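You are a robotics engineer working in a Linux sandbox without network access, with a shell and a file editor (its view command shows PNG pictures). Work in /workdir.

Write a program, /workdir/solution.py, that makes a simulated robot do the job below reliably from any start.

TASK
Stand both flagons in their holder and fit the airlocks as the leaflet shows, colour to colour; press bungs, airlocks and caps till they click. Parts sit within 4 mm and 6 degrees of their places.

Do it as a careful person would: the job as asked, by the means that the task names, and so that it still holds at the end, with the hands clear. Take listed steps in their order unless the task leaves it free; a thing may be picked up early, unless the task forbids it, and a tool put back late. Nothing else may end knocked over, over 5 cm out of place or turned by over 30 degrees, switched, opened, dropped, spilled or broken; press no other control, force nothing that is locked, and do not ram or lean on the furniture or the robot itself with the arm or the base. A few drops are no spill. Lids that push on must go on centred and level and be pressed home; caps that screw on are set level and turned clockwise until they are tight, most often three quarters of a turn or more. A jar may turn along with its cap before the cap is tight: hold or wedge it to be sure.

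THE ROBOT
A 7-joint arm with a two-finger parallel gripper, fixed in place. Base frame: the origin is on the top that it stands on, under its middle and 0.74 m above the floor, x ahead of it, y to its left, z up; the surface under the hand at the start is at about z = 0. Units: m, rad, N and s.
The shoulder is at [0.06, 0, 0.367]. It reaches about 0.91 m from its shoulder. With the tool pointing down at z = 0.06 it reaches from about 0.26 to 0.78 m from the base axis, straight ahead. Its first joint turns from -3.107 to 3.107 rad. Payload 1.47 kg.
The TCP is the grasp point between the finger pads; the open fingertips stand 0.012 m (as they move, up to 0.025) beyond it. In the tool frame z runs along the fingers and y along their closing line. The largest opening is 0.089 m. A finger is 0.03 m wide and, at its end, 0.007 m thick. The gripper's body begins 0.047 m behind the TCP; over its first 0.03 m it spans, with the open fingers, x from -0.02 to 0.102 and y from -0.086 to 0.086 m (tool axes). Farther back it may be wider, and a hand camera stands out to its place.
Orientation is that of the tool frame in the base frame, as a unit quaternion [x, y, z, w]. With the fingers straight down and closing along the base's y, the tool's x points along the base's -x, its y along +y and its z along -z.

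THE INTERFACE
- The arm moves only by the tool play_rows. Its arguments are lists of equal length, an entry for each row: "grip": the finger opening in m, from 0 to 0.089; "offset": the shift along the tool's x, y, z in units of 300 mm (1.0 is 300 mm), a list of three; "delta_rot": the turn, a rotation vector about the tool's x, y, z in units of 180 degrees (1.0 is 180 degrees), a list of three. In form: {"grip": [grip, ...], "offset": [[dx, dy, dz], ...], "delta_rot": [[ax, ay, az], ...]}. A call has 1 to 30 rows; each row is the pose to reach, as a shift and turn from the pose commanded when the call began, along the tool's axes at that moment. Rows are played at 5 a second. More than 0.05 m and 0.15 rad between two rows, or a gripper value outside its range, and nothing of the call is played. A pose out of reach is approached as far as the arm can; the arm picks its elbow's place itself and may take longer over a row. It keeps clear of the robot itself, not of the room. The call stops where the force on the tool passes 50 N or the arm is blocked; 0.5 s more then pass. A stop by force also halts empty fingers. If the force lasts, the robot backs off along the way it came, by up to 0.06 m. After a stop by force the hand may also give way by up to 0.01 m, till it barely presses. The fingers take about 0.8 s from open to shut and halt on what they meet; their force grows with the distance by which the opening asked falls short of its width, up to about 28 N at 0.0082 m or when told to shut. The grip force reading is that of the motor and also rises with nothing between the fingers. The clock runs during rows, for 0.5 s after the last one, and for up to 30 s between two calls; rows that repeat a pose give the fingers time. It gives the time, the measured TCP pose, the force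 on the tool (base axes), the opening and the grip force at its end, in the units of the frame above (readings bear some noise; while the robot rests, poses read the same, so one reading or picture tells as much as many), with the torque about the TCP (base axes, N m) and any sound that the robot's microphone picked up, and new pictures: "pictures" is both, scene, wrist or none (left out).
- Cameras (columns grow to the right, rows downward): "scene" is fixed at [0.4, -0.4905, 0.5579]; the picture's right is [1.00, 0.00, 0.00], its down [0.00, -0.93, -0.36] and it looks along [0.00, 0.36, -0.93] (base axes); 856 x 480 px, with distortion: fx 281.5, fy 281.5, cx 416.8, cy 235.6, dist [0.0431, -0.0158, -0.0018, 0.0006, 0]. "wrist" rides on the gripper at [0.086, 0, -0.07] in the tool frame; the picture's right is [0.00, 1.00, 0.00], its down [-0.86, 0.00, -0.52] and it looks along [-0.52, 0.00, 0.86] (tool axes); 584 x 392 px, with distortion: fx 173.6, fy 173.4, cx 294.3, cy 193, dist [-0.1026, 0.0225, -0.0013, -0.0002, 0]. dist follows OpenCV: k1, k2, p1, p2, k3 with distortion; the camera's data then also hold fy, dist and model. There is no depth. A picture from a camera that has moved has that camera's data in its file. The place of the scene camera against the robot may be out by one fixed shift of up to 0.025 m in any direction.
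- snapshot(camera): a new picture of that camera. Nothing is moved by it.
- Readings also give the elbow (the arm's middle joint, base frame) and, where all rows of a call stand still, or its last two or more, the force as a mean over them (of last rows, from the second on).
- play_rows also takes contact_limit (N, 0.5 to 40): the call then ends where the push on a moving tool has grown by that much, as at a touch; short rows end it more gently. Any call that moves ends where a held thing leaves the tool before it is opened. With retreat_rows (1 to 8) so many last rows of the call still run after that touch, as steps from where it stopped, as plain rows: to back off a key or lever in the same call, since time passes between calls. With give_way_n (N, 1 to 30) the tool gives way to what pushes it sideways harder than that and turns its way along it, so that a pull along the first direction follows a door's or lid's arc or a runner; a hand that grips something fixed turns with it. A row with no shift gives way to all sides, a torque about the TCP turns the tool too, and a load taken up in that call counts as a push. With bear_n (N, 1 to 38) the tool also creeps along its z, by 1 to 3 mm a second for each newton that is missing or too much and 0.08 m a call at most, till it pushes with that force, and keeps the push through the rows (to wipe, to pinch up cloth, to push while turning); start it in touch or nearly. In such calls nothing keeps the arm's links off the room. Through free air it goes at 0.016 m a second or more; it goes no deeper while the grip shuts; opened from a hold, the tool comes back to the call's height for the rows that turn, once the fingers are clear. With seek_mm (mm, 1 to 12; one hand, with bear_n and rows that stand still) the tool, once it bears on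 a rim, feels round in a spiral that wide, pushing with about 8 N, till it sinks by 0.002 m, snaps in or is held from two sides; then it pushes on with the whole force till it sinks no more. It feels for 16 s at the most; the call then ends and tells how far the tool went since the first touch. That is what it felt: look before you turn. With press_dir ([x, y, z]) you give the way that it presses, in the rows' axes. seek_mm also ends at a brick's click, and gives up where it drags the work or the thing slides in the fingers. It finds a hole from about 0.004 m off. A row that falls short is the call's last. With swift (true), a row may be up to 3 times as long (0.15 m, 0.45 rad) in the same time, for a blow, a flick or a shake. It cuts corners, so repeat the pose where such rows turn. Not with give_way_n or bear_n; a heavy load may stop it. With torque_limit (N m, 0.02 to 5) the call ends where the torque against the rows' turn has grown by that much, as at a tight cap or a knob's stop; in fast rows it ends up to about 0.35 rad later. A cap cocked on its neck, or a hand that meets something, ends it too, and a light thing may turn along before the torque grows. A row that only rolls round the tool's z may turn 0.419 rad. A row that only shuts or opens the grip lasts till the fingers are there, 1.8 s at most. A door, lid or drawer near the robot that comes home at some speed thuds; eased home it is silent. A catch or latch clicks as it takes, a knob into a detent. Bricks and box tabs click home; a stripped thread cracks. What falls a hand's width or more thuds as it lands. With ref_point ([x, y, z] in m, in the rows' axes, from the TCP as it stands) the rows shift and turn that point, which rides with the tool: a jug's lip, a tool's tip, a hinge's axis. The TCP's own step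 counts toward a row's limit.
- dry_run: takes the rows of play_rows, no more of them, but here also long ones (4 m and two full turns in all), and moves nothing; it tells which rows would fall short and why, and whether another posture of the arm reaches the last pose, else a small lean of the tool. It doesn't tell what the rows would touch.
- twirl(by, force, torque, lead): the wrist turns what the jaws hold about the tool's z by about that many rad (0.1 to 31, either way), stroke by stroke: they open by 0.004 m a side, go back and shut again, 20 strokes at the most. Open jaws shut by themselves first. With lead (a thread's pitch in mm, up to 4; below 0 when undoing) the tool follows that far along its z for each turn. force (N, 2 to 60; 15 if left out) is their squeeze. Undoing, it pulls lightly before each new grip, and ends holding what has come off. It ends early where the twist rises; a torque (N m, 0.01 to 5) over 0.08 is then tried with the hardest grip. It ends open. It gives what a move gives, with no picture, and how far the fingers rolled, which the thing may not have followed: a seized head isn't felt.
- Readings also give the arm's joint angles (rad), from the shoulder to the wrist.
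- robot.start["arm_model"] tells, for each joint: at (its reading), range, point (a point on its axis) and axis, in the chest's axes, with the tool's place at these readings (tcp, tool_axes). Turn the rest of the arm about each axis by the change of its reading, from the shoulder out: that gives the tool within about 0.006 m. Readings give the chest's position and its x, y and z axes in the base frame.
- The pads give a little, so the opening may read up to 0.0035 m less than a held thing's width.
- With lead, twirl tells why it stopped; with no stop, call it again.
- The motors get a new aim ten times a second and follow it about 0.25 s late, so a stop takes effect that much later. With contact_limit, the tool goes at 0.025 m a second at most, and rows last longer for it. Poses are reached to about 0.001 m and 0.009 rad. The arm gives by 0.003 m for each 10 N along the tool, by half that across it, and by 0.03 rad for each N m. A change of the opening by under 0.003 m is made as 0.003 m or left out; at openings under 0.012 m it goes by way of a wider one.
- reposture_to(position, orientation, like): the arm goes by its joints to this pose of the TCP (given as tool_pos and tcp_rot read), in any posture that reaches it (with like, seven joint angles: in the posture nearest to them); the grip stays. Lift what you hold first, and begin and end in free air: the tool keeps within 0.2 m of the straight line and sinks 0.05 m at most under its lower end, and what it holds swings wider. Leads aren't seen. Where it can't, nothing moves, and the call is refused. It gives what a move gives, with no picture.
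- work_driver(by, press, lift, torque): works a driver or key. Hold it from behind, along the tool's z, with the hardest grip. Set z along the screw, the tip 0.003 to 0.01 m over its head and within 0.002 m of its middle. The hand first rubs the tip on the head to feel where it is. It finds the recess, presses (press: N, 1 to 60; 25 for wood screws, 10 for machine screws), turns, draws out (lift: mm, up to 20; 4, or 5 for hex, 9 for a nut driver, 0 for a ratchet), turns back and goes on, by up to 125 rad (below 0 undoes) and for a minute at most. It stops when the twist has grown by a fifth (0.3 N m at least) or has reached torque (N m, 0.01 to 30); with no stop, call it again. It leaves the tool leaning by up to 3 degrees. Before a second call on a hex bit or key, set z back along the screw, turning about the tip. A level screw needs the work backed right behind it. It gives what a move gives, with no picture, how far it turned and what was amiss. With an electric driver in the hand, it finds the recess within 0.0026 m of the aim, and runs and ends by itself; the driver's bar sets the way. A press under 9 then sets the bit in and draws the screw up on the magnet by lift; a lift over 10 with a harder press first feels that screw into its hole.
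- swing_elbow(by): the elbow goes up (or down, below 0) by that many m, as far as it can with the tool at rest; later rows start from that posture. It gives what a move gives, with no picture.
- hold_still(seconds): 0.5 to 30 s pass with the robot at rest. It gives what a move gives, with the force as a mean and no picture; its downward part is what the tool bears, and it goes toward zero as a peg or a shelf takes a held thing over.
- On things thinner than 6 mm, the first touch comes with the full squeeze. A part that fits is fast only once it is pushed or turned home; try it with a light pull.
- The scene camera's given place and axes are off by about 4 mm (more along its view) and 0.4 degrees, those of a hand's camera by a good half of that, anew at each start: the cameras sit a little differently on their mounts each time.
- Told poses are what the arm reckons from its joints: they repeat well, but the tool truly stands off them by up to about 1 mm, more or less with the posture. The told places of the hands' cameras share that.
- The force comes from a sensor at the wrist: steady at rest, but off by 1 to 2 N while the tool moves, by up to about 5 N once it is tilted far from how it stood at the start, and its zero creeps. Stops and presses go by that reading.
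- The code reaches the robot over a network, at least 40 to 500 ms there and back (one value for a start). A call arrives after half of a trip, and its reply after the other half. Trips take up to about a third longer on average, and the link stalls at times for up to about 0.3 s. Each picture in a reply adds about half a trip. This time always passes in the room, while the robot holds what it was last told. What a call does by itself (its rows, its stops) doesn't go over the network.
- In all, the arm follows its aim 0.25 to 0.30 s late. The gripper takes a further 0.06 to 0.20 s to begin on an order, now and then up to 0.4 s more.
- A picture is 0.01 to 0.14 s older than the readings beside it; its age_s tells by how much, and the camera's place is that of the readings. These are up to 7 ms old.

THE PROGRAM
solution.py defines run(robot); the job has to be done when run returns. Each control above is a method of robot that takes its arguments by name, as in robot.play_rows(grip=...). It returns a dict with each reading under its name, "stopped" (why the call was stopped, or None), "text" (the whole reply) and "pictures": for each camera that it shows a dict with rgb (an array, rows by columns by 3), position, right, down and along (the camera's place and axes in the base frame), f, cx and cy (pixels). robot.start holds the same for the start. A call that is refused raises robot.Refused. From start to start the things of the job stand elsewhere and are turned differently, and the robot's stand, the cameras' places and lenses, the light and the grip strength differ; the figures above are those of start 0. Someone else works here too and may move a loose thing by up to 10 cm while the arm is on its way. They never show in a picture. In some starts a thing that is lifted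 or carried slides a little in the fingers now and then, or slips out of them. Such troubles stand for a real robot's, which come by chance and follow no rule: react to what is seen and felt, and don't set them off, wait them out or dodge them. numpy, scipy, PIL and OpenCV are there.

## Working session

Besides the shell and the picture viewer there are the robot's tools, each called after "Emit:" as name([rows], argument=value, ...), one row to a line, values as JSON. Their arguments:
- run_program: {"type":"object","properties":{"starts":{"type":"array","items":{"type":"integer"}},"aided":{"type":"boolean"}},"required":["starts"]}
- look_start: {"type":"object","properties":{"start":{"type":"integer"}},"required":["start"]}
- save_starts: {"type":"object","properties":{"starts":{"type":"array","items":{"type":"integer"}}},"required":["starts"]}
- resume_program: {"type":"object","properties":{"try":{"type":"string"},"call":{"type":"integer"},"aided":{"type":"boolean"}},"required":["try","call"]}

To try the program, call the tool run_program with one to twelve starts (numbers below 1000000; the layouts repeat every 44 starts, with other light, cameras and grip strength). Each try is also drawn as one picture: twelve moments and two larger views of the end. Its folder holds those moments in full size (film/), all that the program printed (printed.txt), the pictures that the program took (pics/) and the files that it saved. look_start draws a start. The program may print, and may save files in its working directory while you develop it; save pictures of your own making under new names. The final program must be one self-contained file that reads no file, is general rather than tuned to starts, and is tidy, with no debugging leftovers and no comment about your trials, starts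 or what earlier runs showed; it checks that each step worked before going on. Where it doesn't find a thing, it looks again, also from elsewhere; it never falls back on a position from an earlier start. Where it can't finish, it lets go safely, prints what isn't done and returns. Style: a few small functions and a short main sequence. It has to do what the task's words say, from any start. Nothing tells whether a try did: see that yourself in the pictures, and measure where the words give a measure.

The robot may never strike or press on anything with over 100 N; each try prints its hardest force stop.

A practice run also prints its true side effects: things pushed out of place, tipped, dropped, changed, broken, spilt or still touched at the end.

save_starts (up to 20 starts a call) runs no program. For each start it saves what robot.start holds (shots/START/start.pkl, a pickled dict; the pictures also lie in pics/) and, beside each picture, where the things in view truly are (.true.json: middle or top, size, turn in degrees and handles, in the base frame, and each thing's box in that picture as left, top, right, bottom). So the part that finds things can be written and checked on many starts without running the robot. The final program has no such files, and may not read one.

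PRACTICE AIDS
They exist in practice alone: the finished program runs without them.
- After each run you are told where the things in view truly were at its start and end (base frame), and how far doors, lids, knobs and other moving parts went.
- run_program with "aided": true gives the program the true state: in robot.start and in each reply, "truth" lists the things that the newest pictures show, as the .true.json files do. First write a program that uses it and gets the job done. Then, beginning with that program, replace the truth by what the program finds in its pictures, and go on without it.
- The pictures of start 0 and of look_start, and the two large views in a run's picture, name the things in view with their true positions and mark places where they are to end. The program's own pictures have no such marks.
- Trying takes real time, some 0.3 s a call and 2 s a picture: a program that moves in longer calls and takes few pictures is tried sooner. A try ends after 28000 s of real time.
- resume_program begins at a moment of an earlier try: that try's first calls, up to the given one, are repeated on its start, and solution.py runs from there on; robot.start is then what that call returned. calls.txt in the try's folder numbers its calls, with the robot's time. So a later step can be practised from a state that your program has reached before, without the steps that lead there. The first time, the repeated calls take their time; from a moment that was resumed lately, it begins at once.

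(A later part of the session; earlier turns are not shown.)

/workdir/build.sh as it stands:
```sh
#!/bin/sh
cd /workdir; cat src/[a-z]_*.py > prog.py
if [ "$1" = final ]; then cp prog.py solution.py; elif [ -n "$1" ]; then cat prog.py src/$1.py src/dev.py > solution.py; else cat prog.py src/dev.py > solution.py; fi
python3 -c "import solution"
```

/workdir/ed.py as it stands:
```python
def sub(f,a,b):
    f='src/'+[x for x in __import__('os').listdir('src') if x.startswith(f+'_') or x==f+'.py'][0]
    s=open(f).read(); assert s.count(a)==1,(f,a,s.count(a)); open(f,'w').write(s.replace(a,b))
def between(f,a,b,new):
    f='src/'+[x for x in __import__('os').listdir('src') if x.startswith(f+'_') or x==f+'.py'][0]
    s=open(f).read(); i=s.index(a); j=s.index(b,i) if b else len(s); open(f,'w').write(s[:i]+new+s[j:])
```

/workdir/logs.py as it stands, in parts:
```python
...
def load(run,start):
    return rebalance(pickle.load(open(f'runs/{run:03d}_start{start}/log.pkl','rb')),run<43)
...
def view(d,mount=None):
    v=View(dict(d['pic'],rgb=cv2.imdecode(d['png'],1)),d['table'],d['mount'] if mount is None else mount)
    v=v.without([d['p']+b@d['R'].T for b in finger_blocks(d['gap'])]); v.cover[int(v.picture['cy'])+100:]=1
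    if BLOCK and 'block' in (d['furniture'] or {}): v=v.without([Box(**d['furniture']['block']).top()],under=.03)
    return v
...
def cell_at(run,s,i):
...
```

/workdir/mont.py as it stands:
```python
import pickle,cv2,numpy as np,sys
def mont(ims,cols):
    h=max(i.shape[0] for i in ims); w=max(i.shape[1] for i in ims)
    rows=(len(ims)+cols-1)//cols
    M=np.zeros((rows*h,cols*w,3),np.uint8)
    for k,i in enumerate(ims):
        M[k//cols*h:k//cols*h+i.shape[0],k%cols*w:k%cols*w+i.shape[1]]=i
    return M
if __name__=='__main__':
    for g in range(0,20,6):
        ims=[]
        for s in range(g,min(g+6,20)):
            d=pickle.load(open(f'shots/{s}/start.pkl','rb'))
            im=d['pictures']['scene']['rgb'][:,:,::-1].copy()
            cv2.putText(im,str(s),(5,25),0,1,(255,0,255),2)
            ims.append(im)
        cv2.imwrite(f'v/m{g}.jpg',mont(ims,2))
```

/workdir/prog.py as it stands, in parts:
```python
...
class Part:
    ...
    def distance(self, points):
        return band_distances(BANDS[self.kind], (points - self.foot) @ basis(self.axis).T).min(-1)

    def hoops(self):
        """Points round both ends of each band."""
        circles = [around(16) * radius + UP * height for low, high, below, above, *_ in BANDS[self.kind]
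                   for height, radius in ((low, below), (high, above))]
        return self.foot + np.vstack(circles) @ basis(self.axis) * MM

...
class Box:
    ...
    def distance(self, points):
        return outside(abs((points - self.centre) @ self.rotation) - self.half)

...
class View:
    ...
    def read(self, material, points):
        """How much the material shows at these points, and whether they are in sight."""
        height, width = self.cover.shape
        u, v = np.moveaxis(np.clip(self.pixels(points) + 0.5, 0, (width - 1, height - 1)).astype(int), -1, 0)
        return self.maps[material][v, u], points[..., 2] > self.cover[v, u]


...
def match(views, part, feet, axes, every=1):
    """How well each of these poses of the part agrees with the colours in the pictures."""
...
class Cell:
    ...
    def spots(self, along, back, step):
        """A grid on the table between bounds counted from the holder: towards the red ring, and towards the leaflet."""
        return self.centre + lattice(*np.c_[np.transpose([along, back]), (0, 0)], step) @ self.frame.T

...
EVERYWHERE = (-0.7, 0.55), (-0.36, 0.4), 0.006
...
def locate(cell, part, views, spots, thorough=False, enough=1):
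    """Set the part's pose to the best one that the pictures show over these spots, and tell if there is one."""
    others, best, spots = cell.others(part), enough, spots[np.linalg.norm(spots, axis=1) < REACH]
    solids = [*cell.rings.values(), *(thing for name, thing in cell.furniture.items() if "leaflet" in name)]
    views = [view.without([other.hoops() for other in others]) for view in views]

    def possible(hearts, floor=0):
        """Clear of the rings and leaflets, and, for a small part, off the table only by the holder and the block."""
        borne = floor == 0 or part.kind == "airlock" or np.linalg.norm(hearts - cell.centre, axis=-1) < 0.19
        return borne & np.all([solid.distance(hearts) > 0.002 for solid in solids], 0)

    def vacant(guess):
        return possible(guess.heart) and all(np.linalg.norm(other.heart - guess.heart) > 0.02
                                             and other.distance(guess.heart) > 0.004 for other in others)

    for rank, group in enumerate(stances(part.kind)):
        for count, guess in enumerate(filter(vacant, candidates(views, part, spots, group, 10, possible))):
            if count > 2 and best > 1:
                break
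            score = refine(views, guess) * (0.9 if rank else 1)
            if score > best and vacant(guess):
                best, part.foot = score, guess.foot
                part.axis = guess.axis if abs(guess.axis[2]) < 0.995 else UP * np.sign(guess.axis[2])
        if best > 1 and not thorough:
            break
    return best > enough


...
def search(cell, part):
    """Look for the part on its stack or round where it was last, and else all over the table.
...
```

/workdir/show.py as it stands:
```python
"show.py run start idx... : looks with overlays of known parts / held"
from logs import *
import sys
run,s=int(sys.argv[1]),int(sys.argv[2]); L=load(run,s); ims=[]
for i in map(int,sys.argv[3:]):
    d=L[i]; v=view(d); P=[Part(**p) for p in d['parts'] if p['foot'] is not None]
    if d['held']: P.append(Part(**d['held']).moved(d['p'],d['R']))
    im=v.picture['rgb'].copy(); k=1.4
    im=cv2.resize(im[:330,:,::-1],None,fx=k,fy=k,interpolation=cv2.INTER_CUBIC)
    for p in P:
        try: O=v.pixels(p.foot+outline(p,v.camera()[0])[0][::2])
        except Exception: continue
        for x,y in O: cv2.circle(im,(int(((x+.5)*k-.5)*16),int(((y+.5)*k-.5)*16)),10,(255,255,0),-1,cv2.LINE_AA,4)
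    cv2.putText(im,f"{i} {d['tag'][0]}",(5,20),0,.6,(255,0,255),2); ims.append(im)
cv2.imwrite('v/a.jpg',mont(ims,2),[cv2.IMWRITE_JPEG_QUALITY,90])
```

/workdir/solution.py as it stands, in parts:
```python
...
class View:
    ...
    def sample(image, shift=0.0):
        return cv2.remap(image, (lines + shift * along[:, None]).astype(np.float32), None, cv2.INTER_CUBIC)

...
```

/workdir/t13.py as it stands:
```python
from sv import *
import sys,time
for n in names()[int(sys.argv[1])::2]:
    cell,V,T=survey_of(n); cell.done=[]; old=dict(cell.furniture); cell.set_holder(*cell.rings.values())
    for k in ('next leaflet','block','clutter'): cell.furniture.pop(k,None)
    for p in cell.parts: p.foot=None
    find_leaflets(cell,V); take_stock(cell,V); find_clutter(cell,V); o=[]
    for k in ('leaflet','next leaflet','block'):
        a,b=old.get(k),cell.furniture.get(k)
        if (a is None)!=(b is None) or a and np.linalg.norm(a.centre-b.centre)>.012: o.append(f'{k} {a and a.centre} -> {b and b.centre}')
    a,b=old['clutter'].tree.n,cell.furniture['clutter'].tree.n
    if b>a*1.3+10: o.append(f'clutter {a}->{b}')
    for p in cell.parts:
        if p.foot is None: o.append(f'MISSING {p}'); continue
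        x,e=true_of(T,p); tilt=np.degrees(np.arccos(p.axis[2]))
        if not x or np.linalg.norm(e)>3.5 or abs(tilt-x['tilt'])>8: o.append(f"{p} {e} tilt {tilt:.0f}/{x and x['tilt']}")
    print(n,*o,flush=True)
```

```bash
cd /workdir; grep -n "pick yellow airlock ok" -B8 -A140 runs/043_start223478/trace.txt | grep -v "LOOK\|refine yellow airlock n3 0\.[0-6]" | cut -c1-190 | head -75; cat t8.py; python3 t8.py 43
```

```text
56-refine yellow airlock n1 3.2 foot [ 288.6 -204.8   16.6] tilt 89.2 err [-0.2 -0.8  0.1] truetilt 90
57-  36 shift close_in p [ 311.  -198.8   69.4] F [ 0.2  0.2 -0.3] gap 36.0 
59-refine yellow airlock n1 3.0 foot [ 288.7 -204.4   16.6] tilt 89.3 err [-0.  -0.4  0.1] truetilt 90
60-refine yellow airlock n1 3.0 foot [ 288.7 -204.4   16.6] tilt 89.3 err [-0.  -0.4  0.1] truetilt 90
61-  38 shift close_in p [ 301.9 -207.5   36.1] F [ 0.2  0.1 -0.5] gap 36.0 
62-  39 stay grip p [ 302.  -206.7   36.1] F [ 0.   0.2 -0.5] gap 14.5 
63-  40 shift pick p [ 315.2 -193.5   82.5] F [ 0.1  0.  -0.5] gap 14.5 
64:pick yellow airlock ok
65-choose_grip yellow airlock lean 60 flip 1 low 0.04 play 0.022 cost 0.4
66-choose_grip yellow airlock lean 60 flip 1 low 0.04 play 0.022 cost 0.3
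67-choose_grip yellow airlock lean 60 flip 1 low 0.04 play 0.022 cost 0.3
68-choose_grip yellow airlock lean 60 flip 1 low 0.04 play 0.022 cost 0.8
69-choose_grip yellow airlock lean 60 flip 1 low 0.04 play 0.022 cost 1.3
70-choose_grip yellow airlock lean 90 flip -1 low 0.04 play 0.022 cost 1.1
71-choose_grip yellow airlock lean 75 flip -1 low 0.04 play 0.022 cost 1.6
72-choose_grip yellow airlock lean 75 flip -1 low 0.04 play 0.022 cost 1.1
73-choose_grip yellow airlock lean 75 flip -1 low 0.04 play 0.022 cost 0.7
74-choose_grip yellow airlock lean 60 flip 1 low 0.04 play 0.022 cost 0.5
75-choose_grip yellow airlock lean 60 flip 1 low 0.04 play 0.022 cost 0.5
76-choose_grip yellow airlock lean 60 flip 1 low 0.04 play 0.022 cost 0.4
77-  41 reposture travel p [ 352.7 -162.8   87.2] F [-0.2 -0.2 -0.5] gap 14.5  [-0.45, 0.2, -0.02, 2.64, -0.39, 0.42, -1.52]
78-  42 reposture travel p [ 390.5 -148.    98.5] F [-0.1 -0.2 -0.5] gap 14.5  [-0.42, 0.18, -0.0, 2.64, 0.0, 0.32, -0.95]
79-  43 shift put_down p [ 390.3 -148.2   37.1] F [-0.6 -0.1  0.6] gap 14.5 stopped in row 28: the force on the tool changed by as much as was asked; the commanded pose now lies on the row's
80-  44 stay grip p [ 390.5 -148.1   37.1] F [-0.2 -0.2 -0.1] gap 18.9 
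81-  45 stay grip p [ 390.5 -148.1   37.1] F [-0.2  0.  -0.2] gap 28.7 
82-  46 shift release p [ 390.1 -147.9   86.8] F [-0.1 -0.2 -0.3] gap 28.7 
83-put_down ok
84-  47 reposture travel p [ 374.7 -170.8  209.6] F [ 0.1  0.1 -0.6] gap 28.7  [-0.43, -0.18, -0.06, 2.61, -0.02, 0.71, -0.49]
86-  49 reposture travel p [ 359.8 -159.9  211. ] F [-0.1 -0.2 -0.2] gap 28.7  [-0.47, -0.25, -0.02, 2.67, -0.01, 0.72, -1.47]
87-  50 reposture travel p [ 343.9 -150.   210.4] F [-0.3 -0.6  0. ] gap 28.7  [-0.43, -0.31, -0.06, 2.73, -0.03, 0.72, -2.43]
89-  52 reposture travel p [ 343.7 -163.9  209.8] F [-0.2  0.1 -0.4] gap 28.7  [-0.49, -0.29, -0.04, 2.71, -0.01, 0.72, -1.17]
90-  53 reposture travel p [ 343.7 -177.3  210.1] F [ 0.   0.1 -0.4] gap 28.7  [-0.55, -0.26, -0.01, 2.69, 0.0, 0.72, 0.1]
91-  54 reposture travel p [ 343.3 -191.1  209.9] F [-0.3  0.1 -0.1] gap 28.7  [-0.64, -0.24, 0.04, 2.66, 0.01, 0.72, 1.36]
93-refine yellow airlock n3 4.1 foot [ 400.5 -142.5   16.8] tilt 89.3 err [ 0.5 -0.1  0.2] truetilt 90
95-refine yellow airlock n3 4.0 foot [ 400.2 -142.6   16.4] tilt 87.9 err [ 0.3 -0.3  0.8] truetilt 90
99-search yellow airlock ok [ 400.5 -142.5   16.8] [-0.9 -0.5  0. ] err [ 0.5 -0.1  0.2] truetilt 90
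100-choose_grip red airlock lean 60 flip 1 low 0.04 play 0.022 cost 0.8
101-choose_grip yellow cap lean 15 flip -1 low 0.002 play 0.022 cost 2.2
102-choose_grip red cap lean 0 flip 1 low 0.002 play 0.022 cost 1.4
103-choose_grip yellow flagon lean 0 flip 1 low 0.108 play 0.022 cost 1.7
104-choose_grip yellow flagon lean 0 flip 1 low 0.108 play 0.022 cost 1.7
105-  56 stay grip p [ 343.7 -190.9  210. ] F [ 0.   0.2 -0.3] gap 62.1 
106-  57 reposture travel p [ 206.1 -245.6  221.3] F [ 0.   0.1 -0.4] gap 62.1  [-1.02, -0.49, -0.01, 2.83, -0.0, 0.8, 1.46]
108-refine yellow flagon n1 4.3 foot [ 206.5 -244.6    0. ] tilt 0.0 err [ 0.5 -0.6 -0.5] truetilt 0
109-refine yellow flagon n1 4.2 foot [ 206.4 -244.6    0. ] tilt 0.0 err [ 0.4 -0.6 -0.5] truetilt 0
110-  59 shift close_in p [ 205.9 -244.3  167.3] F [ 0.  -0.2 -0.2] gap 62.1 
112-refine yellow flagon n1 3.8 foot [ 206.8 -244.5    0. ] tilt 0.0 err [ 0.8 -0.5 -0.5] truetilt 0
113-refine yellow flagon n1 3.8 foot [ 206.8 -244.5    0. ] tilt 0.0 err [ 0.8 -0.5 -0.5] truetilt 0
114-  61 shift close_in p [ 206.6 -244.   131.7] F [-0.1  0.1 -0.1] gap 62.1 
115-  62 stay grip p [ 206.8 -244.2  131.9] F [ 0.6 -0.8 -0.1] gap 38.4 
116-  63 shift pick p [ 206.6 -244.2  181.9] F [ 0.  -0.1 -5.1] gap 38.4 
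117-pick yellow flagon ok
118-  64 reposture travel p [ 225.8 -385.7  209.8] F [-0.1  0.2 -5. ] gap 38.4  [-1.02, 0.01, -0.15, 2.4, -0.0, 0.73, 1.0]
119-  65 reposture travel p [ 207.8 -522.4  197.5] F [-0.3 -0.1 -5.1] gap 38.4  [-1.26, 0.4, -0.04, 1.91, 0.01, 0.84, 0.52]
121-sight_load [ 207.4 -522.3   66.1] [ 0.2 -0.  57.3] err [-0.4 -0.3 -0.4] truetilt 0
122-align yellow ring 0.68 [ 207.3 -522.5   12. ]
123-sight_mouth [ 207.3 -522.5   12. ] 
124-  67 shift bring p [ 207.4 -522.8  166.4] F [-0.1 -0.1 -5. ] gap 38.4 
125-  68 shift let_in p [ 207.1 -522.8  144.2] F [-0.2  0.5 -3.1] gap 38.4 stopped in row 30: the force on the tool changed by as much as was asked; the commanded pose now lies on the row's 
126-  69 stay grip p [ 207.1 -522.8  144.2] F [-0.3  0.  -0.5] gap 42.0 
127-  70 stay grip p [ 207.1 -522.7  144. ] F [-0.3  0.  -0.4] gap 52.0 
128-  71 shift release p [ 207.3 -523.2  194.4] F [-0.1  0.  -0.4] gap 52.0 
129-insert yellow flagon ok
131-align yellow neck 0.46 [ 206.9 -522.5   12. ]
132-inspect yellow flagon ok [ 206.9 -522.5   12. ] [0. 0. 1.] err [-0.1  0.5 -0.5] truetilt 0
133-choose_grip red flagon lean 0 flip 1 low 0.108 play 0.022 cost 0.6
134-choose_grip red flagon lean 0 flip 1 low 0.108 play 0.022 cost 0.6
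135-  73 stay grip p [ 207.4 -523.2  194.2] F [-0.3  0.  -0.4] gap 62.1 
136-  74 reposture travel p [ 277.9 -585.1  211.2] F [-0.1  0.  -0.6] gap 62.1  [-1.2, 0.64, -0.01, 1.48, 0.0, 1.02, 0.15]
137-  75 reposture travel p [ 346.4 -618.4  221.7] F [-0.3  0.  -0.6] gap 62.1  [-1.13, 0.87, -0.02, 1.05, 0.01, 1.22, -0.23]
139-refine red flagon n1 2.0 foot [ 346.4 -618.2    0. ] tilt 0.0 err [-0.6 -0.2 -0.5] truetilt 0
140-refine red flagon n1 2.0 foot [ 346.4 -618.2    0. ] tilt 0.0 err [-0.6 -0.2 -0.5] truetilt 0
141-  77 shift close_in p [ 346.2 -618.7  167. ] F [-0.1 -0.1 -0.2] gap 62.1 
143-refine red flagon n1 1.8 foot [ 346.4 -618.2    0. ] tilt 0.0 err [-0.6 -0.2 -0.5] truetilt 0
144-refine red flagon n1 1.8 foot [ 346.4 -618.2    0. ] tilt 0.0 err [-0.6 -0.2 -0.5] truetilt 0
from logs import *
import sys
for run in map(int,sys.argv[1:]):
  for s in starts(run):
    L=load(run,s); tr=open(f'runs/{run:03d}_start{s}/trace.txt').read()
    for k in (0,1):
        o=[]
        for i,d in enumerate(L):
            if d['centre'] is None: continue
            c=rings_of(d)[k].foot; t=[x for x in d['truth'] or [] if np.linalg.norm((x['centre']-c)[:2])<.01]
            b=[x for x in t if 'bell' in x['name'] and x['centre'][2]<.2]; a=[x for x in t if x['name'].endswith('flagon')]
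            if b and a:
                m='%.1f/%d'%(np.linalg.norm(np.subtract(b[0]['centre'],a[0]['centre'])[:2])*1e3,b[0]['tilt'])
                if not o or o[-1].split(':')[1]!=m: o.append(f"{d['tag'][0][:4]}{len(d['done'])}{d['tag'][1][:2]}:{m}")
        if o: print(run,s,k,*o)
43 130 0 insp6fi:1.0/0 insp8fi:3.0/0
43 130 1 insp7fi:1.0/0 insp9fi:2.2/0
43 3298 0 insp6fi:1.4/0
43 3298 1 insp7fi:1.0/0
43 6797 0 insp6fi:1.4/0 insp8fi:2.8/0
43 6797 1 insp7fi:0.0/0
43 92461 0 insp6fi:0.0/0
43 92461 1 insp7fi:1.0/0 insp9pr:0.0/0
43 130088 0 insp6fi:1.0/0 insp8pr:0.0/0 insp8fi:1.0/0
43 130088 1 insp7fi:1.0/0
43 162320 0 insp6fi:1.4/0
43 162320 1 insp7fi:3.2/1 clos8pi:2.8/4 clos8pi:2.8/3 inse8fi:3.2/1 insp9pr:2.2/2 insp9fi:3.2/0
43 263117 0 insp6fi:0.0/0
43 263117 1 insp7fi:1.0/0
43 276425 0 insp6fi:3.0/0 insp8fi:4.1/0
43 276425 1 insp7fi:1.4/0
43 312524 0 insp6fi:0.0/0
43 312524 1 insp7fi:1.4/0 insp9fi:2.2/0
43 402873 0 insp6fi:0.0/0
43 402873 1 insp7fi:1.0/0
43 946323 0 insp6fi:0.0/0
43 946323 1 insp7fi:1.0/0 insp9fi:3.2/2
```

```bash
cd /workdir && python3 - <<'E'
from logs import *
L=load(43,223478); last=None
for i,d in enumerate(L):
    for x in d['truth'] or []:
        if x['name']=='yellow airlock' and x['centre']!=last: last=x['centre']; print(i,round(d['t'],1),d['tag'],x['centre'],x['tilt'],x['yaw'])
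print([(i,round(d['t'])) for i,d in enumerate(L)][24:48])
E
```

```text
0 2.0 ['find_holder', 'survey', 'persist'] [0.314, -0.231, 0.017] 90 134.0
12 125.1 ['look_at', 'look_round', 'find_near'] [0.368, -0.161, 0.017] 90 120.0
35 394.5 ['look_at', 'look_round', 'find_near'] [1.205, -0.201, -0.723] 90 52.0
[(24, 237), (25, 248), (26, 265), (27, 288), (28, 299), (29, 304), (30, 317), (31, 336), (32, 360), (33, 367), (34, 372), (35, 394), (36, 398), (37, 407), (38, 418), (39, 426), (40, 432), (41, 437), (42, 442), (43, 448), (44, 453), (45, 463), (46, 499), (47, 505)]
```

```bash
cd /workdir && grep -n "held thing left" -B14 -A6 runs/043_start223478/trace.txt | grep -v "LOOK" | cut -c1-200 | head -26; grep -n "no room to take" -B40 runs/043_start223478/trace.txt | grep "refine.* [1-9]\.[0-9] foot\|search\|choose\|!!" | cut -c1-170 | head -12; python3 show.py 43 223478 29 30 32 35
```

```text
271-  164 stay grip p [ 207.8 -397.2  230.8] F [-0.4 -0.3 -0.3] gap 55.6 
272-  165 reposture travel p [ 321.5 -280.5  172.7] F [-0.7 -0.4  0. ] gap 55.6  [-1.02, 0.01, 0.06, 2.55, 0.62, 0.65, 1.08]
273-  166 reposture travel p [ 344.  -174.6  122.4] F [-1.  -0.4  0.4] gap 55.6  [-0.89, 0.04, 0.18, 2.74, 1.25, 0.5, 0.75]
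275-refine yellow airlock n1 3.7 foot [ 399.5 -142.4   16.8] tilt 89.3 err [-0.4  0.   0.2] truetilt 90
276-refine yellow airlock n1 3.7 foot [ 399.5 -142.4   16.8] tilt 89.4 err [-0.4  0.   0.2] truetilt 90
277-  168 shift close_in p [ 343.6 -174.9   67. ] F [-0.9 -0.2  0.4] gap 55.6 
279-refine yellow airlock n1 3.3 foot [ 399.5 -142.    16.8] tilt 89.3 err [-0.4  0.2  0.2] truetilt 90
280-refine yellow airlock n1 3.2 foot [ 399.5 -142.    16.9] tilt 89.5 err [-0.4  0.2  0.2] truetilt 90
281-  170 shift close_in p [ 343.1 -175.2   31.6] F [-0.9 -0.4  0.1] gap 55.6 
282-  171 stay grip p [ 343.1 -175.1   31.8] F [-1.2 -0.2  0.5] gap 33.2 
283-  172 shift pick p [ 342.7 -175.2   81.1] F [-0.9 -0.4 -0.1] gap 33.2 
284-pick yellow airlock ok
285:  173 reposture travel p [ 428.8 -203.1  121.5] F [-1.  -0.3  0.2] gap 0.0 the held thing left the tool; the commanded pose is now the measured one heard: thud [-0.84, 0.35, 0.1, 2.32, 0.89, 0.8, 
286:!! insert the arm was stopped on its way (the held thing left the tool; the commanded pose is now the measured one)
287:!! fit the arm was stopped on its way (the held thing left the tool; the commanded pose is now the measured one)
288-  174 shift let_go p [ 434.4 -209.3  171.4] F [-1.1 -0.5  0.4] gap 0.0  heard: thud
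289-  175 stay grip p [ 434.2 -209.2  171. ] F [-1.  -0.8  0.3] gap 4.1 
290-  176 stay grip p [ 434.2 -209.2  171. ] F [-1.1 -0.5  0.2] gap 13.9 
291-  177 shift release p [ 433.9 -209.2  222.8] F [-1.1 -0.6  0.3] gap 13.9 
292-  178 reposture travel p [ 433.2 -198.7  205. ] F [-0.8 -0.3  0.1] gap 13.9  [-0.74, 0.1, 0.13, 2.3, 0.36, 0.88, 0.18]
293-  179 reposture travel p [ 462.5 -191.2  209.6] F [-0.7 -0.2 -0.4] gap 13.9  [-0.5, 0.09, 0.06, 2.3, -0.0, 0.75, -0.84]
418-refine yellow airlock n8 1.1 foot [ 202.  -523.2   16.3] tilt 87.8 err [-1002.1  -359.2   740.8] truetilt 90
419-search yellow airlock ok [ 202.  -523.2   16.3] [ 0. -1.  0.] err [-1002.1  -359.2   740.8] truetilt 90
420-choose_grip yellow airlock none
421-choose_grip yellow airlock none
422-choose_grip yellow airlock none
424:!! nudge there is no room to take the yellow airlock
425:!! fit there is no room to take the yellow airlock
```

View /workdir/v/a.jpg

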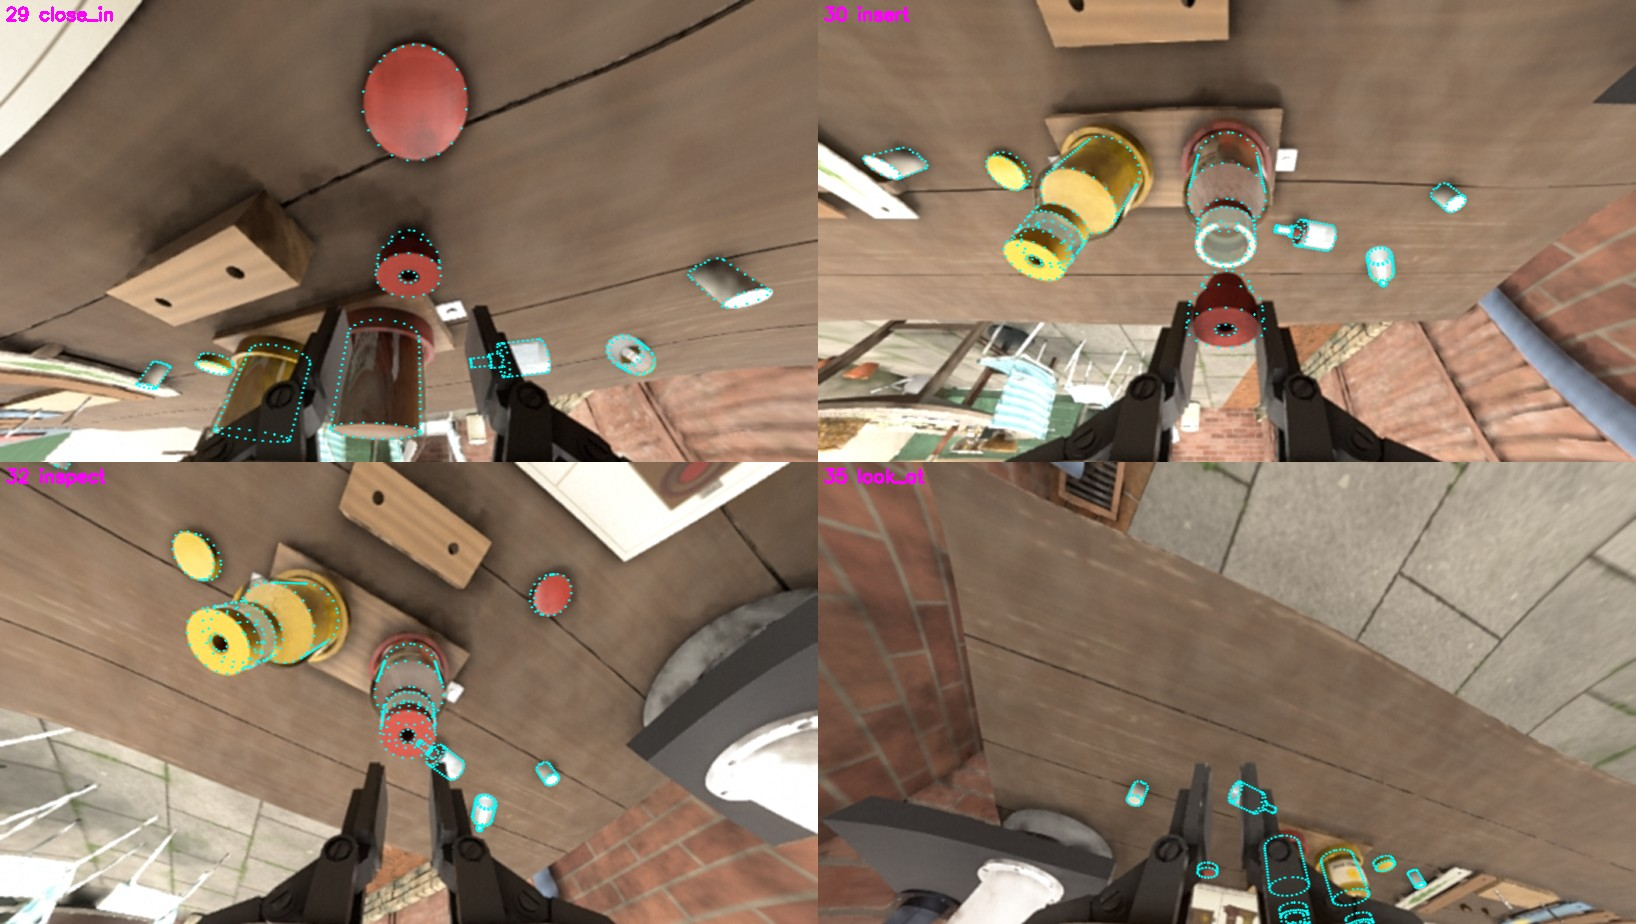

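```bash
cd /workdir && cat > t26.py <<'E'
import glob,re,numpy as np
np.set_printoptions(precision=0,suppress=True)
n=0
for f in sorted(glob.glob('runs/0[234]*/trace.txt')):
    T=open(f).read().split('\n'); cur=None; P=None
    if sum('inspect' in l and ' ok' in l for l in T)<2: continue
    n+=1
    for i,l in enumerate(T):
        m=re.match(r'choose_grip (\w+ \w+)',l)
        if m: last=m.group(1)
        m=re.match(r'pick (\w+ \w+) ok',l)
        if m: cur=m.group(1)
        if 'shift pick' in l: cur=last
        m=re.search(r' p \[\s*(\S+)\s+(\S+)\s+(\S+?)\s*\]',l)
        if m:
            p=np.array(list(map(float,m.groups())))
            if 'held thing left' in l:
                end=next((x for x in T[i:] if x.startswith('search '+cur+' ok')),'')
                m2=re.search(r'\[\s*(\S+)\s+(\S+)\s+(\S+?)\s*\].*err \[\s*(\S+)\s',end)
                q=np.array(list(map(float,m2.groups()[:3]))) if m2 and abs(float(m2.group(4)))<30 else None
                print(f[5:].split('/')[0],cur,l.split()[2],'at',p,'moving',p-P,'went',None if q is None else (q-p)[:2])
            P=p
print(n,'tries')
E
python3 t26.py
```

```text
023_start1 yellow airlock press at [ 480. -258.  240.] moving [-0.  0.  1.] went None
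023_start1 yellow cap press at [ 480. -257.  250.] moving [0. 0. 6.] went None
023_start1 red cap press at [ 392. -169.  245.] moving [-0.  2.  2.] went None
023_start3 red bell pick at [416.  19.  96.] moving [-0.  0. 50.] went [29. 10.]
025_start13 red bung press at [ 210. -347.  185.] moving [-0.  1. -1.] went None
025_start3 yellow flagon pick at [344. 212. 182.] moving [ 0. -0. 50.] went [ 1. -2.]
025_start3 red flagon pick at [ 451. -324.  184.] moving [-0.  0. 50.] went [-121.  -84.]
025_start3 red flagon let_go at [ 517. -187.  152.] moving [-0.  2. 20.] went [31.  6.]
025_start3 yellow bung press at [ 373. -221.  185.] moving [-1.  1. -1.] went None
025_start7 yellow bung press at [ 445. -220.  186.] moving [-2.  2.  1.] went None
025_start7 red bung press at [ 357. -133.  189.] moving [-1.  1.  3.] went None
025_start7 yellow airlock press at [ 447. -220.  243.] moving [-1. -0.  4.] went None
025_start7 yellow cap press at [ 446. -223.  243.] moving [ 0. -0.  0.] went None
027_start15 yellow bung press at [239. 522. 186.] moving [1. 1. 0.] went None
027_start2 red bung press at [ 209. -397.  186.] moving [0. 0. 0.] went None
027_start2 yellow airlock press at [ 209. -522.  240.] moving [-0.  1.  0.] went None
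027_start2 red cap press at [ 208. -398.  246.] moving [0. 0. 5.] went None
027_start22 yellow bung pick at [ 412. -579.   92.] moving [ 0. -1. 51.] went [ 1. -2.]
027_start22 red bung press at [ 206. -346.  187.] moving [-1.  0.  2.] went None
027_start22 red airlock press at [ 208. -346.  239.] moving [0. 1. 1.] went None
027_start23 yellow flagon travel at [ 649. -304.  207.] moving [-25. 151.  21.] went [31. 16.]
027_start23 yellow flagon travel at [ 444. -102.  140.] moving [ 5. -3. 22.] went None
027_start23 yellow airlock press at [436. -95. 242.] moving [0. 0. 4.] went None
027_start23 yellow cap press at [438. -95. 246.] moving [-0. -0.  5.] went None
027_start25 yellow airlock travel at [751. 271. 169.] moving [-79. 116.  87.] went [212. -24.]
027_start27 yellow cap press at [ 208. -422.  246.] moving [0. 2. 4.] went None
027_start42 red flagon pick at [ 345. -422.  185.] moving [ 0.  0. 50.] went [ 10. -27.]
027_start42 red bung press at [ 284. -135.  186.] moving [-1.  1.  1.] went None
027_start42 yellow airlock press at [ 375. -221.  243.] moving [ 1. -1.  4.] went None
027_start9 red airlock press at [ 154. -397.  239.] moving [0. 0. 0.] went None
028_start15 yellow bung press at [241. 521. 188.] moving [0. 1. 3.] went None
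028_start17 yellow flagon pick at [ 275. -329.  182.] moving [ 0. -0. 51.] went [ 2. -4.]
028_start17 yellow airlock press at [ 520. -243.  239.] moving [-0.  0.  1.] went None
028_start17 red cap press at [ 397. -244.  245.] moving [-1.  1.  3.] went None
028_start20 yellow bung press at [ 208. -520.  187.] moving [-1. -1.  2.] went None
028_start20 red bung press at [ 209. -397.  185.] moving [-0.  1. -1.] went None
028_start20 yellow airlock press at [ 210. -521.  242.] moving [ 0. -1.  2.] went [-2. -1.]
028_start20 yellow airlock press at [ 211. -520.  239.] moving [-0. -2.  1.] went None
028_start28 yellow airlock press at [ 108. -472.  242.] moving [ 2. -0.  4.] went None
028_start28 red cap press at [ 106. -348.  246.] moving [0. 1. 4.] went None
028_start29 yellow airlock press at [478. 242. 240.] moving [0. 0. 1.] went None
028_start29 red airlock press at [600. 243. 243.] moving [-0.  2.  4.] went None
028_start29 yellow cap press at [476. 244. 246.] moving [-1. -0.  3.] went None
028_start3 yellow bung press at [ 374. -222.  187.] moving [-1.  1.  2.] went None
028_start30 yellow airlock press at [ 480. -255.  239.] moving [-0. -0.  0.] went None
028_start41 red bung press at [395. 158. 187.] moving [-1. -0.  2.] went None
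028_start41 yellow airlock press at [519. 155. 239.] moving [-1. -2.  0.] went None
028_start42 yellow bung press at [ 376. -223.  186.] moving [-0.  0. -1.] went None
028_start42 red bell let_in at [ 296. -132.  265.] moving [ 1. -1. -1.] went [280.  80.]
030_start1 red cap press at [ 392. -169.  247.] moving [-0. -0.  5.] went None
030_start10 yellow airlock travel at [ 436. -291.  154.] moving [-0.  2. -0.] went [ -49. -137.]
030_start11 yellow airlock press at [ 208. -519.  244.] moving [ 1. -0.  5.] went None
030_start12 red cap press at [ 206. -398.  245.] moving [-2. -1.  2.] went None
030_start14 yellow bung press at [ 209. -469.  186.] moving [-0.  1.  0.] went None
030_start14 yellow airlock pick at [363. -23.  83.] moving [ 0. -0. 50.] went [42. 62.]
030_start14 red airlock press at [ 207. -349.  240.] moving [0. 0. 0.] went None
030_start16 yellow airlock press at [538. 198. 239.] moving [-1. -0. -0.] went None
030_start16 red airlock press at [453. 108. 240.] moving [-1.  0.  0.] went None
030_start18 red airlock press at [ 322. -239.  240.] moving [ 1. -0.  1.] went None
030_start21 yellow bung press at [ 110. -424.  185.] moving [0. 0. 0.] went None
030_start21 red bung press at [ 106. -295.  187.] moving [-0.  1.  3.] went None
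030_start21 yellow airlock press at [ 106. -422.  240.] moving [-1. -1.  2.] went None
030_start21 red airlock press at [ 105. -296.  243.] moving [-0. -0.  4.] went None
030_start5 red bung press at [398.  57. 185.] moving [-1.  1.  0.] went None
030_start5 red cap press at [397.  58. 247.] moving [-1.  0.  6.] went None
030_start6 yellow airlock press at [ 210. -471.  242.] moving [ 0. -1.  3.] went None
031_start63 yellow bung travel at [  70. -660.  178.] moving [50. 89. 86.] went None
031_start69 red flagon pick at [257. 234. 182.] moving [-0.  0. 50.] went [-4. -4.]
031_start69 red bung press at [599. 243. 186.] moving [-0. -0.  0.] went None
031_start69 red airlock press at [602. 241. 243.] moving [0. 1. 4.] went None
031_start75 red bung press at [ 322. -171.  185.] moving [-1.  0.  0.] went None
031_start75 yellow airlock press at [ 410. -259.  245.] moving [ 1. -1.  6.] went None
031_start75 red airlock press at [ 322. -172.  242.] moving [ 1. -0.  3.] went None
031_start76 yellow airlock press at [ 160. -522.  243.] moving [-0. -1.  4.] went None
031_start76 red airlock press at [ 158. -397.  243.] moving [-2. -0.  4.] went None
031_start77 red airlock press at [ 206. -400.  243.] moving [ 1. -1.  4.] went None
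031_start77 red cap press at [ 206. -397.  243.] moving [-0. -0.  1.] went None
031_start78 red bung press at [450. 111. 184.] moving [-0. -0. -1.] went None
031_start78 yellow airlock press at [541. 198. 242.] moving [0. 1. 3.] went None
031_start78 red airlock press at [450. 111. 238.] moving [ 1. -0.  0.] went None
031_start78 yellow cap press at [540. 197. 242.] moving [-1. -1.  0.] went None
031_start81 red bung press at [ 107. -396.  188.] moving [-0.  0.  2.] went None
031_start82 red bung press at [ 180. -381.  188.] moving [1. 1. 3.] went None
031_start83 yellow bell pick at [425. -46.  99.] moving [-0. -1. 49.] went [-5.  6.]
037_start101 red bung pick at [ 260. -234.   86.] moving [-0.  1. 46.] went [-1. -1.]
037_start101 yellow airlock press at [ 209. -471.  240.] moving [-0. -0.  1.] went [-2. -1.]
037_start101 yellow airlock press at [ 207. -471.  241.] moving [ 0. -1.  2.] went [ 1. -1.]
037_start101 yellow airlock press at [ 207. -471.  241.] moving [ 0. -0. -0.] went [ 0. -1.]
037_start101 red airlock press at [ 208. -346.  240.] moving [-1.  1.  0.] went None
037_start111 yellow bung press at [436. -97. 187.] moving [-1. -0.  2.] went None
037_start112 red bung press at [ 210. -399.  185.] moving [ 0.  0. -1.] went None
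037_start112 yellow airlock press at [ 206. -520.  239.] moving [-1.  1.  0.] went None
037_start112 red cap press at [ 207. -398.  245.] moving [-0.  0.  3.] went None
037_start118 yellow flagon travel at [ 322. -235.  204.] moving [ 91. -40.  19.] went [-64.  21.]
037_start63 yellow airlock press at [ 108. -521.  240.] moving [-0.  0.  1.] went [-1. -1.]
037_start63 yellow airlock press at [ 108. -520.  242.] moving [1. 0. 4.] went None
037_start63 red airlock press at [ 106. -398.  239.] moving [ 0.  1. -0.] went None
037_start63 yellow cap press at [ 105. -522.  246.] moving [-1.  0.  5.] went None
037_start88 red bung press at [ 209. -349.  185.] moving [-0.  0. -1.] went None
037_start88 red cap press at [ 209. -347.  247.] moving [ 1. -0.  5.] went None
037_start95 yellow airlock press at [ 445. -221.  243.] moving [ 1. -1.  3.] went None
037_start95 red cap press at [ 358. -133.  243.] moving [0. 0. 1.] went None
039_start981870 red cap press at [ 209. -396.  246.] moving [ 0. -0.  4.] went None
040_start277823 yellow bung press at [ 445. -222.  187.] moving [-1.  0.  2.] went None
040_start3298 red airlock travel at [ 385. -443.  272.] moving [-100.  -79.   63.] went [ -37. -277.]
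040_start3298 red airlock press at [ 288. -136.  240.] moving [0. 2. 3.] went None
040_start407069 yellow flagon pick at [808. 234. 185.] moving [-0. -0. 49.] went [14.  9.]
040_start407069 yellow bung press at [479. 241. 188.] moving [0. 1. 2.] went None
040_start407069 yellow airlock press at [476. 242. 240.] moving [-1. -0.  0.] went None
040_start407069 red airlock press at [602. 240. 244.] moving [ 0. -1.  4.] went None
040_start493748 yellow bung press at [ 209. -521.  189.] moving [ 2. -1.  5.] went None
040_start493748 yellow airlock press at [ 206. -522.  241.] moving [ 0. -0.  0.] went None
040_start493748 yellow airlock press at [ 206. -522.  239.] moving [ 0.  0. -0.] went None
040_start549455 yellow flagon put_down at [ 394. -106.  178.] moving [  1.  -0. -17.] went [0. 1.]
040_start549455 yellow airlock press at [ 209. -420.  242.] moving [0. 1. 3.] went None
040_start549455 yellow cap press at [ 209. -421.  245.] moving [1. 0. 2.] went None
040_start570182 yellow airlock press at [ 480. -258.  241.] moving [1. 0. 2.] went None
040_start570182 yellow airlock press at [ 480. -257.  241.] moving [-0.  1.  1.] went None
040_start580228 yellow airlock press at [ 207. -472.  240.] moving [-0.  1.  0.] went None
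040_start580228 red airlock pick at [ 315. -626.   86.] moving [ 5. 26. 43.] went [-66. 105.]
040_start580228 red airlock press at [ 206. -345.  240.] moving [-2.  1.  2.] went None
040_start580228 red bell bring at [ 211. -345.  275.] moving [  1.  -1. -27.] went [ 291. -117.]
040_start580911 red bung press at [ 523. -183.  186.] moving [-1. -0.  0.] went None
040_start652225 red airlock press at [ 209. -346.  241.] moving [-1.  0.  2.] went None
040_start652225 red cap press at [ 208. -344.  245.] moving [1. 1. 3.] went None
040_start914983 red cap press at [ 286. -134.  246.] moving [-1. -0.  6.] went None
040_start946323 red flagon pick at [106. 534. 182.] moving [ 0.  0. 50.] went [-6. -8.]
041_start11 yellow airlock press at [ 206. -518.  240.] moving [-0. -0.  0.] went None
042_start130 yellow airlock press at [ 373. -221.  242.] moving [ 0. -0.  3.] went None
042_start231063 red bung press at [ 106. -399.  186.] moving [ 0.  0. -0.] went None
042_start231063 red airlock press at [ 105. -398.  242.] moving [-0. -1.  3.] went None
042_start231063 yellow cap press at [ 107. -521.  247.] moving [-0. -1.  5.] went None
042_start246057 red airlock press at [ 155. -398.  240.] moving [1. 0. 2.] went None
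042_start286602 red airlock press at [ 391. -171.  242.] moving [0. 0. 2.] went None
042_start626994 red bung press at [ 178. -381.  187.] moving [-1.  1.  2.] went None
042_start626994 yellow airlock press at [ 268. -468.  243.] moving [-1. -0.  3.] went None
042_start626994 yellow bell travel at [ 233. -308.  302.] moving [ 49. -53.  78.] went [-50. 118.]
042_start652450 red airlock press at [ 320. -238.  243.] moving [0. 0. 4.] went None
042_start65638 yellow flagon travel at [544. 165. 243.] moving [ 75. 278.  61.] went [100.  58.]
042_start65638 red bung press at [450. 108. 190.] moving [-0.  0.  5.] went None
042_start65638 red cap travel at [428. -78. 163.] moving [ 1. -1.  0.] went None
042_start659085 yellow flagon pick at [ 194. -115.  183.] moving [-0. -1. 47.] went [0. 4.]
042_start659085 red airlock press at [ 156. -400.  240.] moving [ 2. -0.  1.] went None
042_start879523 yellow bung press at [ 444. -220.  187.] moving [-0. -0.  2.] went None
042_start879523 red bung press at [ 354. -135.  185.] moving [-2.  1.  0.] went None
042_start879523 yellow airlock press at [ 444. -220.  243.] moving [ 1. -1.  5.] went None
042_start92461 red flagon pick at [ 763. -446.  182.] moving [ 1.  0. 48.] went [9. 4.]
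042_start92461 yellow bell travel at [ 620. -266.  258.] moving [-19.   6. 157.] went [ 14. 170.]
042_start92461 yellow bell let_go at [ 620. -266.  258.] moving [-0.  0. -0.] went [ 14. 170.]
042_start92461 red bell travel at [ 435. -180.  298.] moving [ -36. -120.   -2.] went [  75. -163.]
042_start935687 yellow airlock press at [ 206. -420.  239.] moving [-3.  1.  0.] went None
043_start130088 yellow airlock press at [ 207. -524.  244.] moving [ 0. -1.  5.] went None
043_start130088 red airlock press at [ 207. -397.  243.] moving [-1. -0.  4.] went None
043_start223478 yellow airlock travel at [ 429. -203.  122.] moving [ 86. -28.  40.] went None
043_start312524 red airlock press at [ 398. -244.  243.] moving [ 1. -0.  3.] went None
043_start3298 red airlock press at [ 285. -133.  240.] moving [0. 0. 1.] went None
043_start402873 red airlock press at [ 156. -397.  239.] moving [ 0. -0.  0.] went None
043_start6797 red airlock put_down at [ 293. -320.   72.] moving [  0.   1. -16.] went [ 42. -23.]
043_start6797 red airlock press at [ 105. -298.  241.] moving [-0.  1.  2.] went None
043_start92461 red bung press at [ 397. -241.  187.] moving [-0.  0.  2.] went None
043_start946323 yellow cap press at [242. 521. 243.] moving [0. 0. 2.] went None
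99 tries
```

```bash
cd /workdir && cat > e6.py <<'E'
from ed import *
sub('f','''            if score > best and vacant(guess):
''','''            if score > best and vacant(guess) and all(other.distance(guess.hoops()).min() > -0.006 for other in others):
''')
E
python3 e6.py; ./build.sh; awk 'length>120' src/[a-z]_*.py
cat > t27.py <<'E'
from logs import *
L=load(43,223478); I=[i for i,d in enumerate(L) if d['tag'][-1]=='overview' and len(d['done'])==4]
for k in range(0,24,8):
    cell,_=cell_at(43,223478,I[k]); p=cell.parts[4]; p.foot=None
    print(I[k],locate(cell,p,[view(L[i]) for i in I[k:k+8]],cell.spots(*EVERYWHERE),thorough=True),p.foot,flush=True)
E
timeout 400 python3 t27.py; (timeout 3000 python3 t13.py 0 > v/r0.txt 2>&1 & timeout 3000 python3 t13.py 1 > v/r1.txt 2>&1; wait); cat v/r0.txt v/r1.txt | awk 'NF>1' | cut -c1-220; cat v/r0.txt v/r1.txt | wc -l
```

```text
38 False None
52 False None
60 False None
Still running in the background as job /tmp/bash_jobs.1000/e8164197285a (pid 12319).
```

```bash
cd /workdir; cat /tmp/bash_jobs.1000/e8164197285a/stdout | cut -c1-200; cat /tmp/bash_jobs.1000/e8164197285a/stderr | tail -3; grep -n -B25 "insert the red flagon did not go" runs/043_start130088/trace.txt | grep -v "LOOK\|reposture\|refine" | cut -c1-200 | tail -14; grep -n -B6 -A12 "put_down.*held thing left" runs/043_start6797/trace.txt | grep -v "LOOK\|reposture\|choose" | cut -c1-170
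```

```text
38 False None
52 False None
60 False None
40_3298 leaflet [ 0.111 -0.434  0.068] -> [ 0.573 -0.877  0.068] next leaflet [ 0.577 -0.881  0.068] -> [ 0.111 -0.434  0.068]
40_92461 leaflet [ 0.461 -0.52   0.068] -> [ 0.476 -0.572  0.068] next leaflet None -> [ 1.136 -0.567  0.068] clutter 169->754
67
196-  102 shift close_in p [ 101.7 -681.   166.7] F [-0.1  0.   0.3] gap 61.6 
200-  104 shift close_in p [ 102.1 -680.6  132.1] F [-0.1  0.1  0. ] gap 61.6 
201-  105 stay grip p [ 102.1 -681.   132. ] F [ 0.2 -0.8  0.2] gap 38.8 
202-  106 shift pick p [ 101.8 -680.4  181. ] F [-0.1  0.  -4.7] gap 38.8 
203-pick red flagon ok
209-sight_load [ 208.5 -398.    66.4] [ 0.1 -0.2 57.3] err [ 1.6 -1.3 23.9] truetilt 1
210-align red ring 0.45 [ 208.7 -397.8   12. ]
211-sight_mouth [ 208.7 -397.8   12. ] 
212-  112 shift bring p [ 209.2 -397.9  168.2] F [ 0.1  0.5 -0.5] gap 38.8 
213-  113 shift let_in p [ 209.2 -397.8  168.2] F [ 0.1 -0.3 -2.4] gap 38.8 stopped in row 4: the force on the tool changed by as much as was asked; the commanded pose now lies on the row's line, as f
214-  114 stay let_in p [ 209.3 -397.8  168.2] F [-0.1 -0.3 -2.8] gap 38.8 
215-  115 stay let_in p [ 207.6 -398.5  168.4] F [ 1.  -0.7 -1.1] gap 38.8  the tool went since the first touch: [-0.0018, -0.0006, 0.0]
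216-  116 stay let_in p [ 201.8 -396.4  170.3] F [ 0.2 -2.1 -1.4] gap 38.8  the tool went since the first touch: [-0.0059, 0.0019, 0.002]
217:!! insert the red flagon did not go in
132:  66 shift put_down p [ 293.1 -320.5   72.1] F [-0.1  0.  -0.1] gap 43.2 stopped in row 7: the held thing left the tool; the commanded pose is now the measured one
133-  67 stay grip p [ 293.6 -319.5   72.2] F [ 0.  -0.1 -0.1] gap 46.5 
134-  68 stay grip p [ 293.6 -319.5   72.1] F [ 0.  -0.1  0. ] gap 57.6 
135-  69 shift release p [ 293.5 -319.8  121.5] F [0.  0.  0.1] gap 57.6 
136-put_down ok
```

```bash
cd /workdir && ./build.sh final && cp solution.py final_run44.py && wc -l solution.py && awk 'length>120' solution.py; grep -n "open(\|pickle\|truth\|np.load\|imwrite" solution.py; python3 -m pyflakes solution.py 2>&1 | head; python3 - <<'E'
import random,glob
used={int(f.split('start')[1]) for f in glob.glob('runs/*_start*')}
print([s for s in random.sample(range(1000,1000000),20) if s not in used][:12])
E
```

```text
1414 solution.py
python3.13: No module named pyflakes
[75006, 676985, 572898, 970848, 787548, 112904, 363132, 405566, 545915, 268098, 891313, 955808]
```

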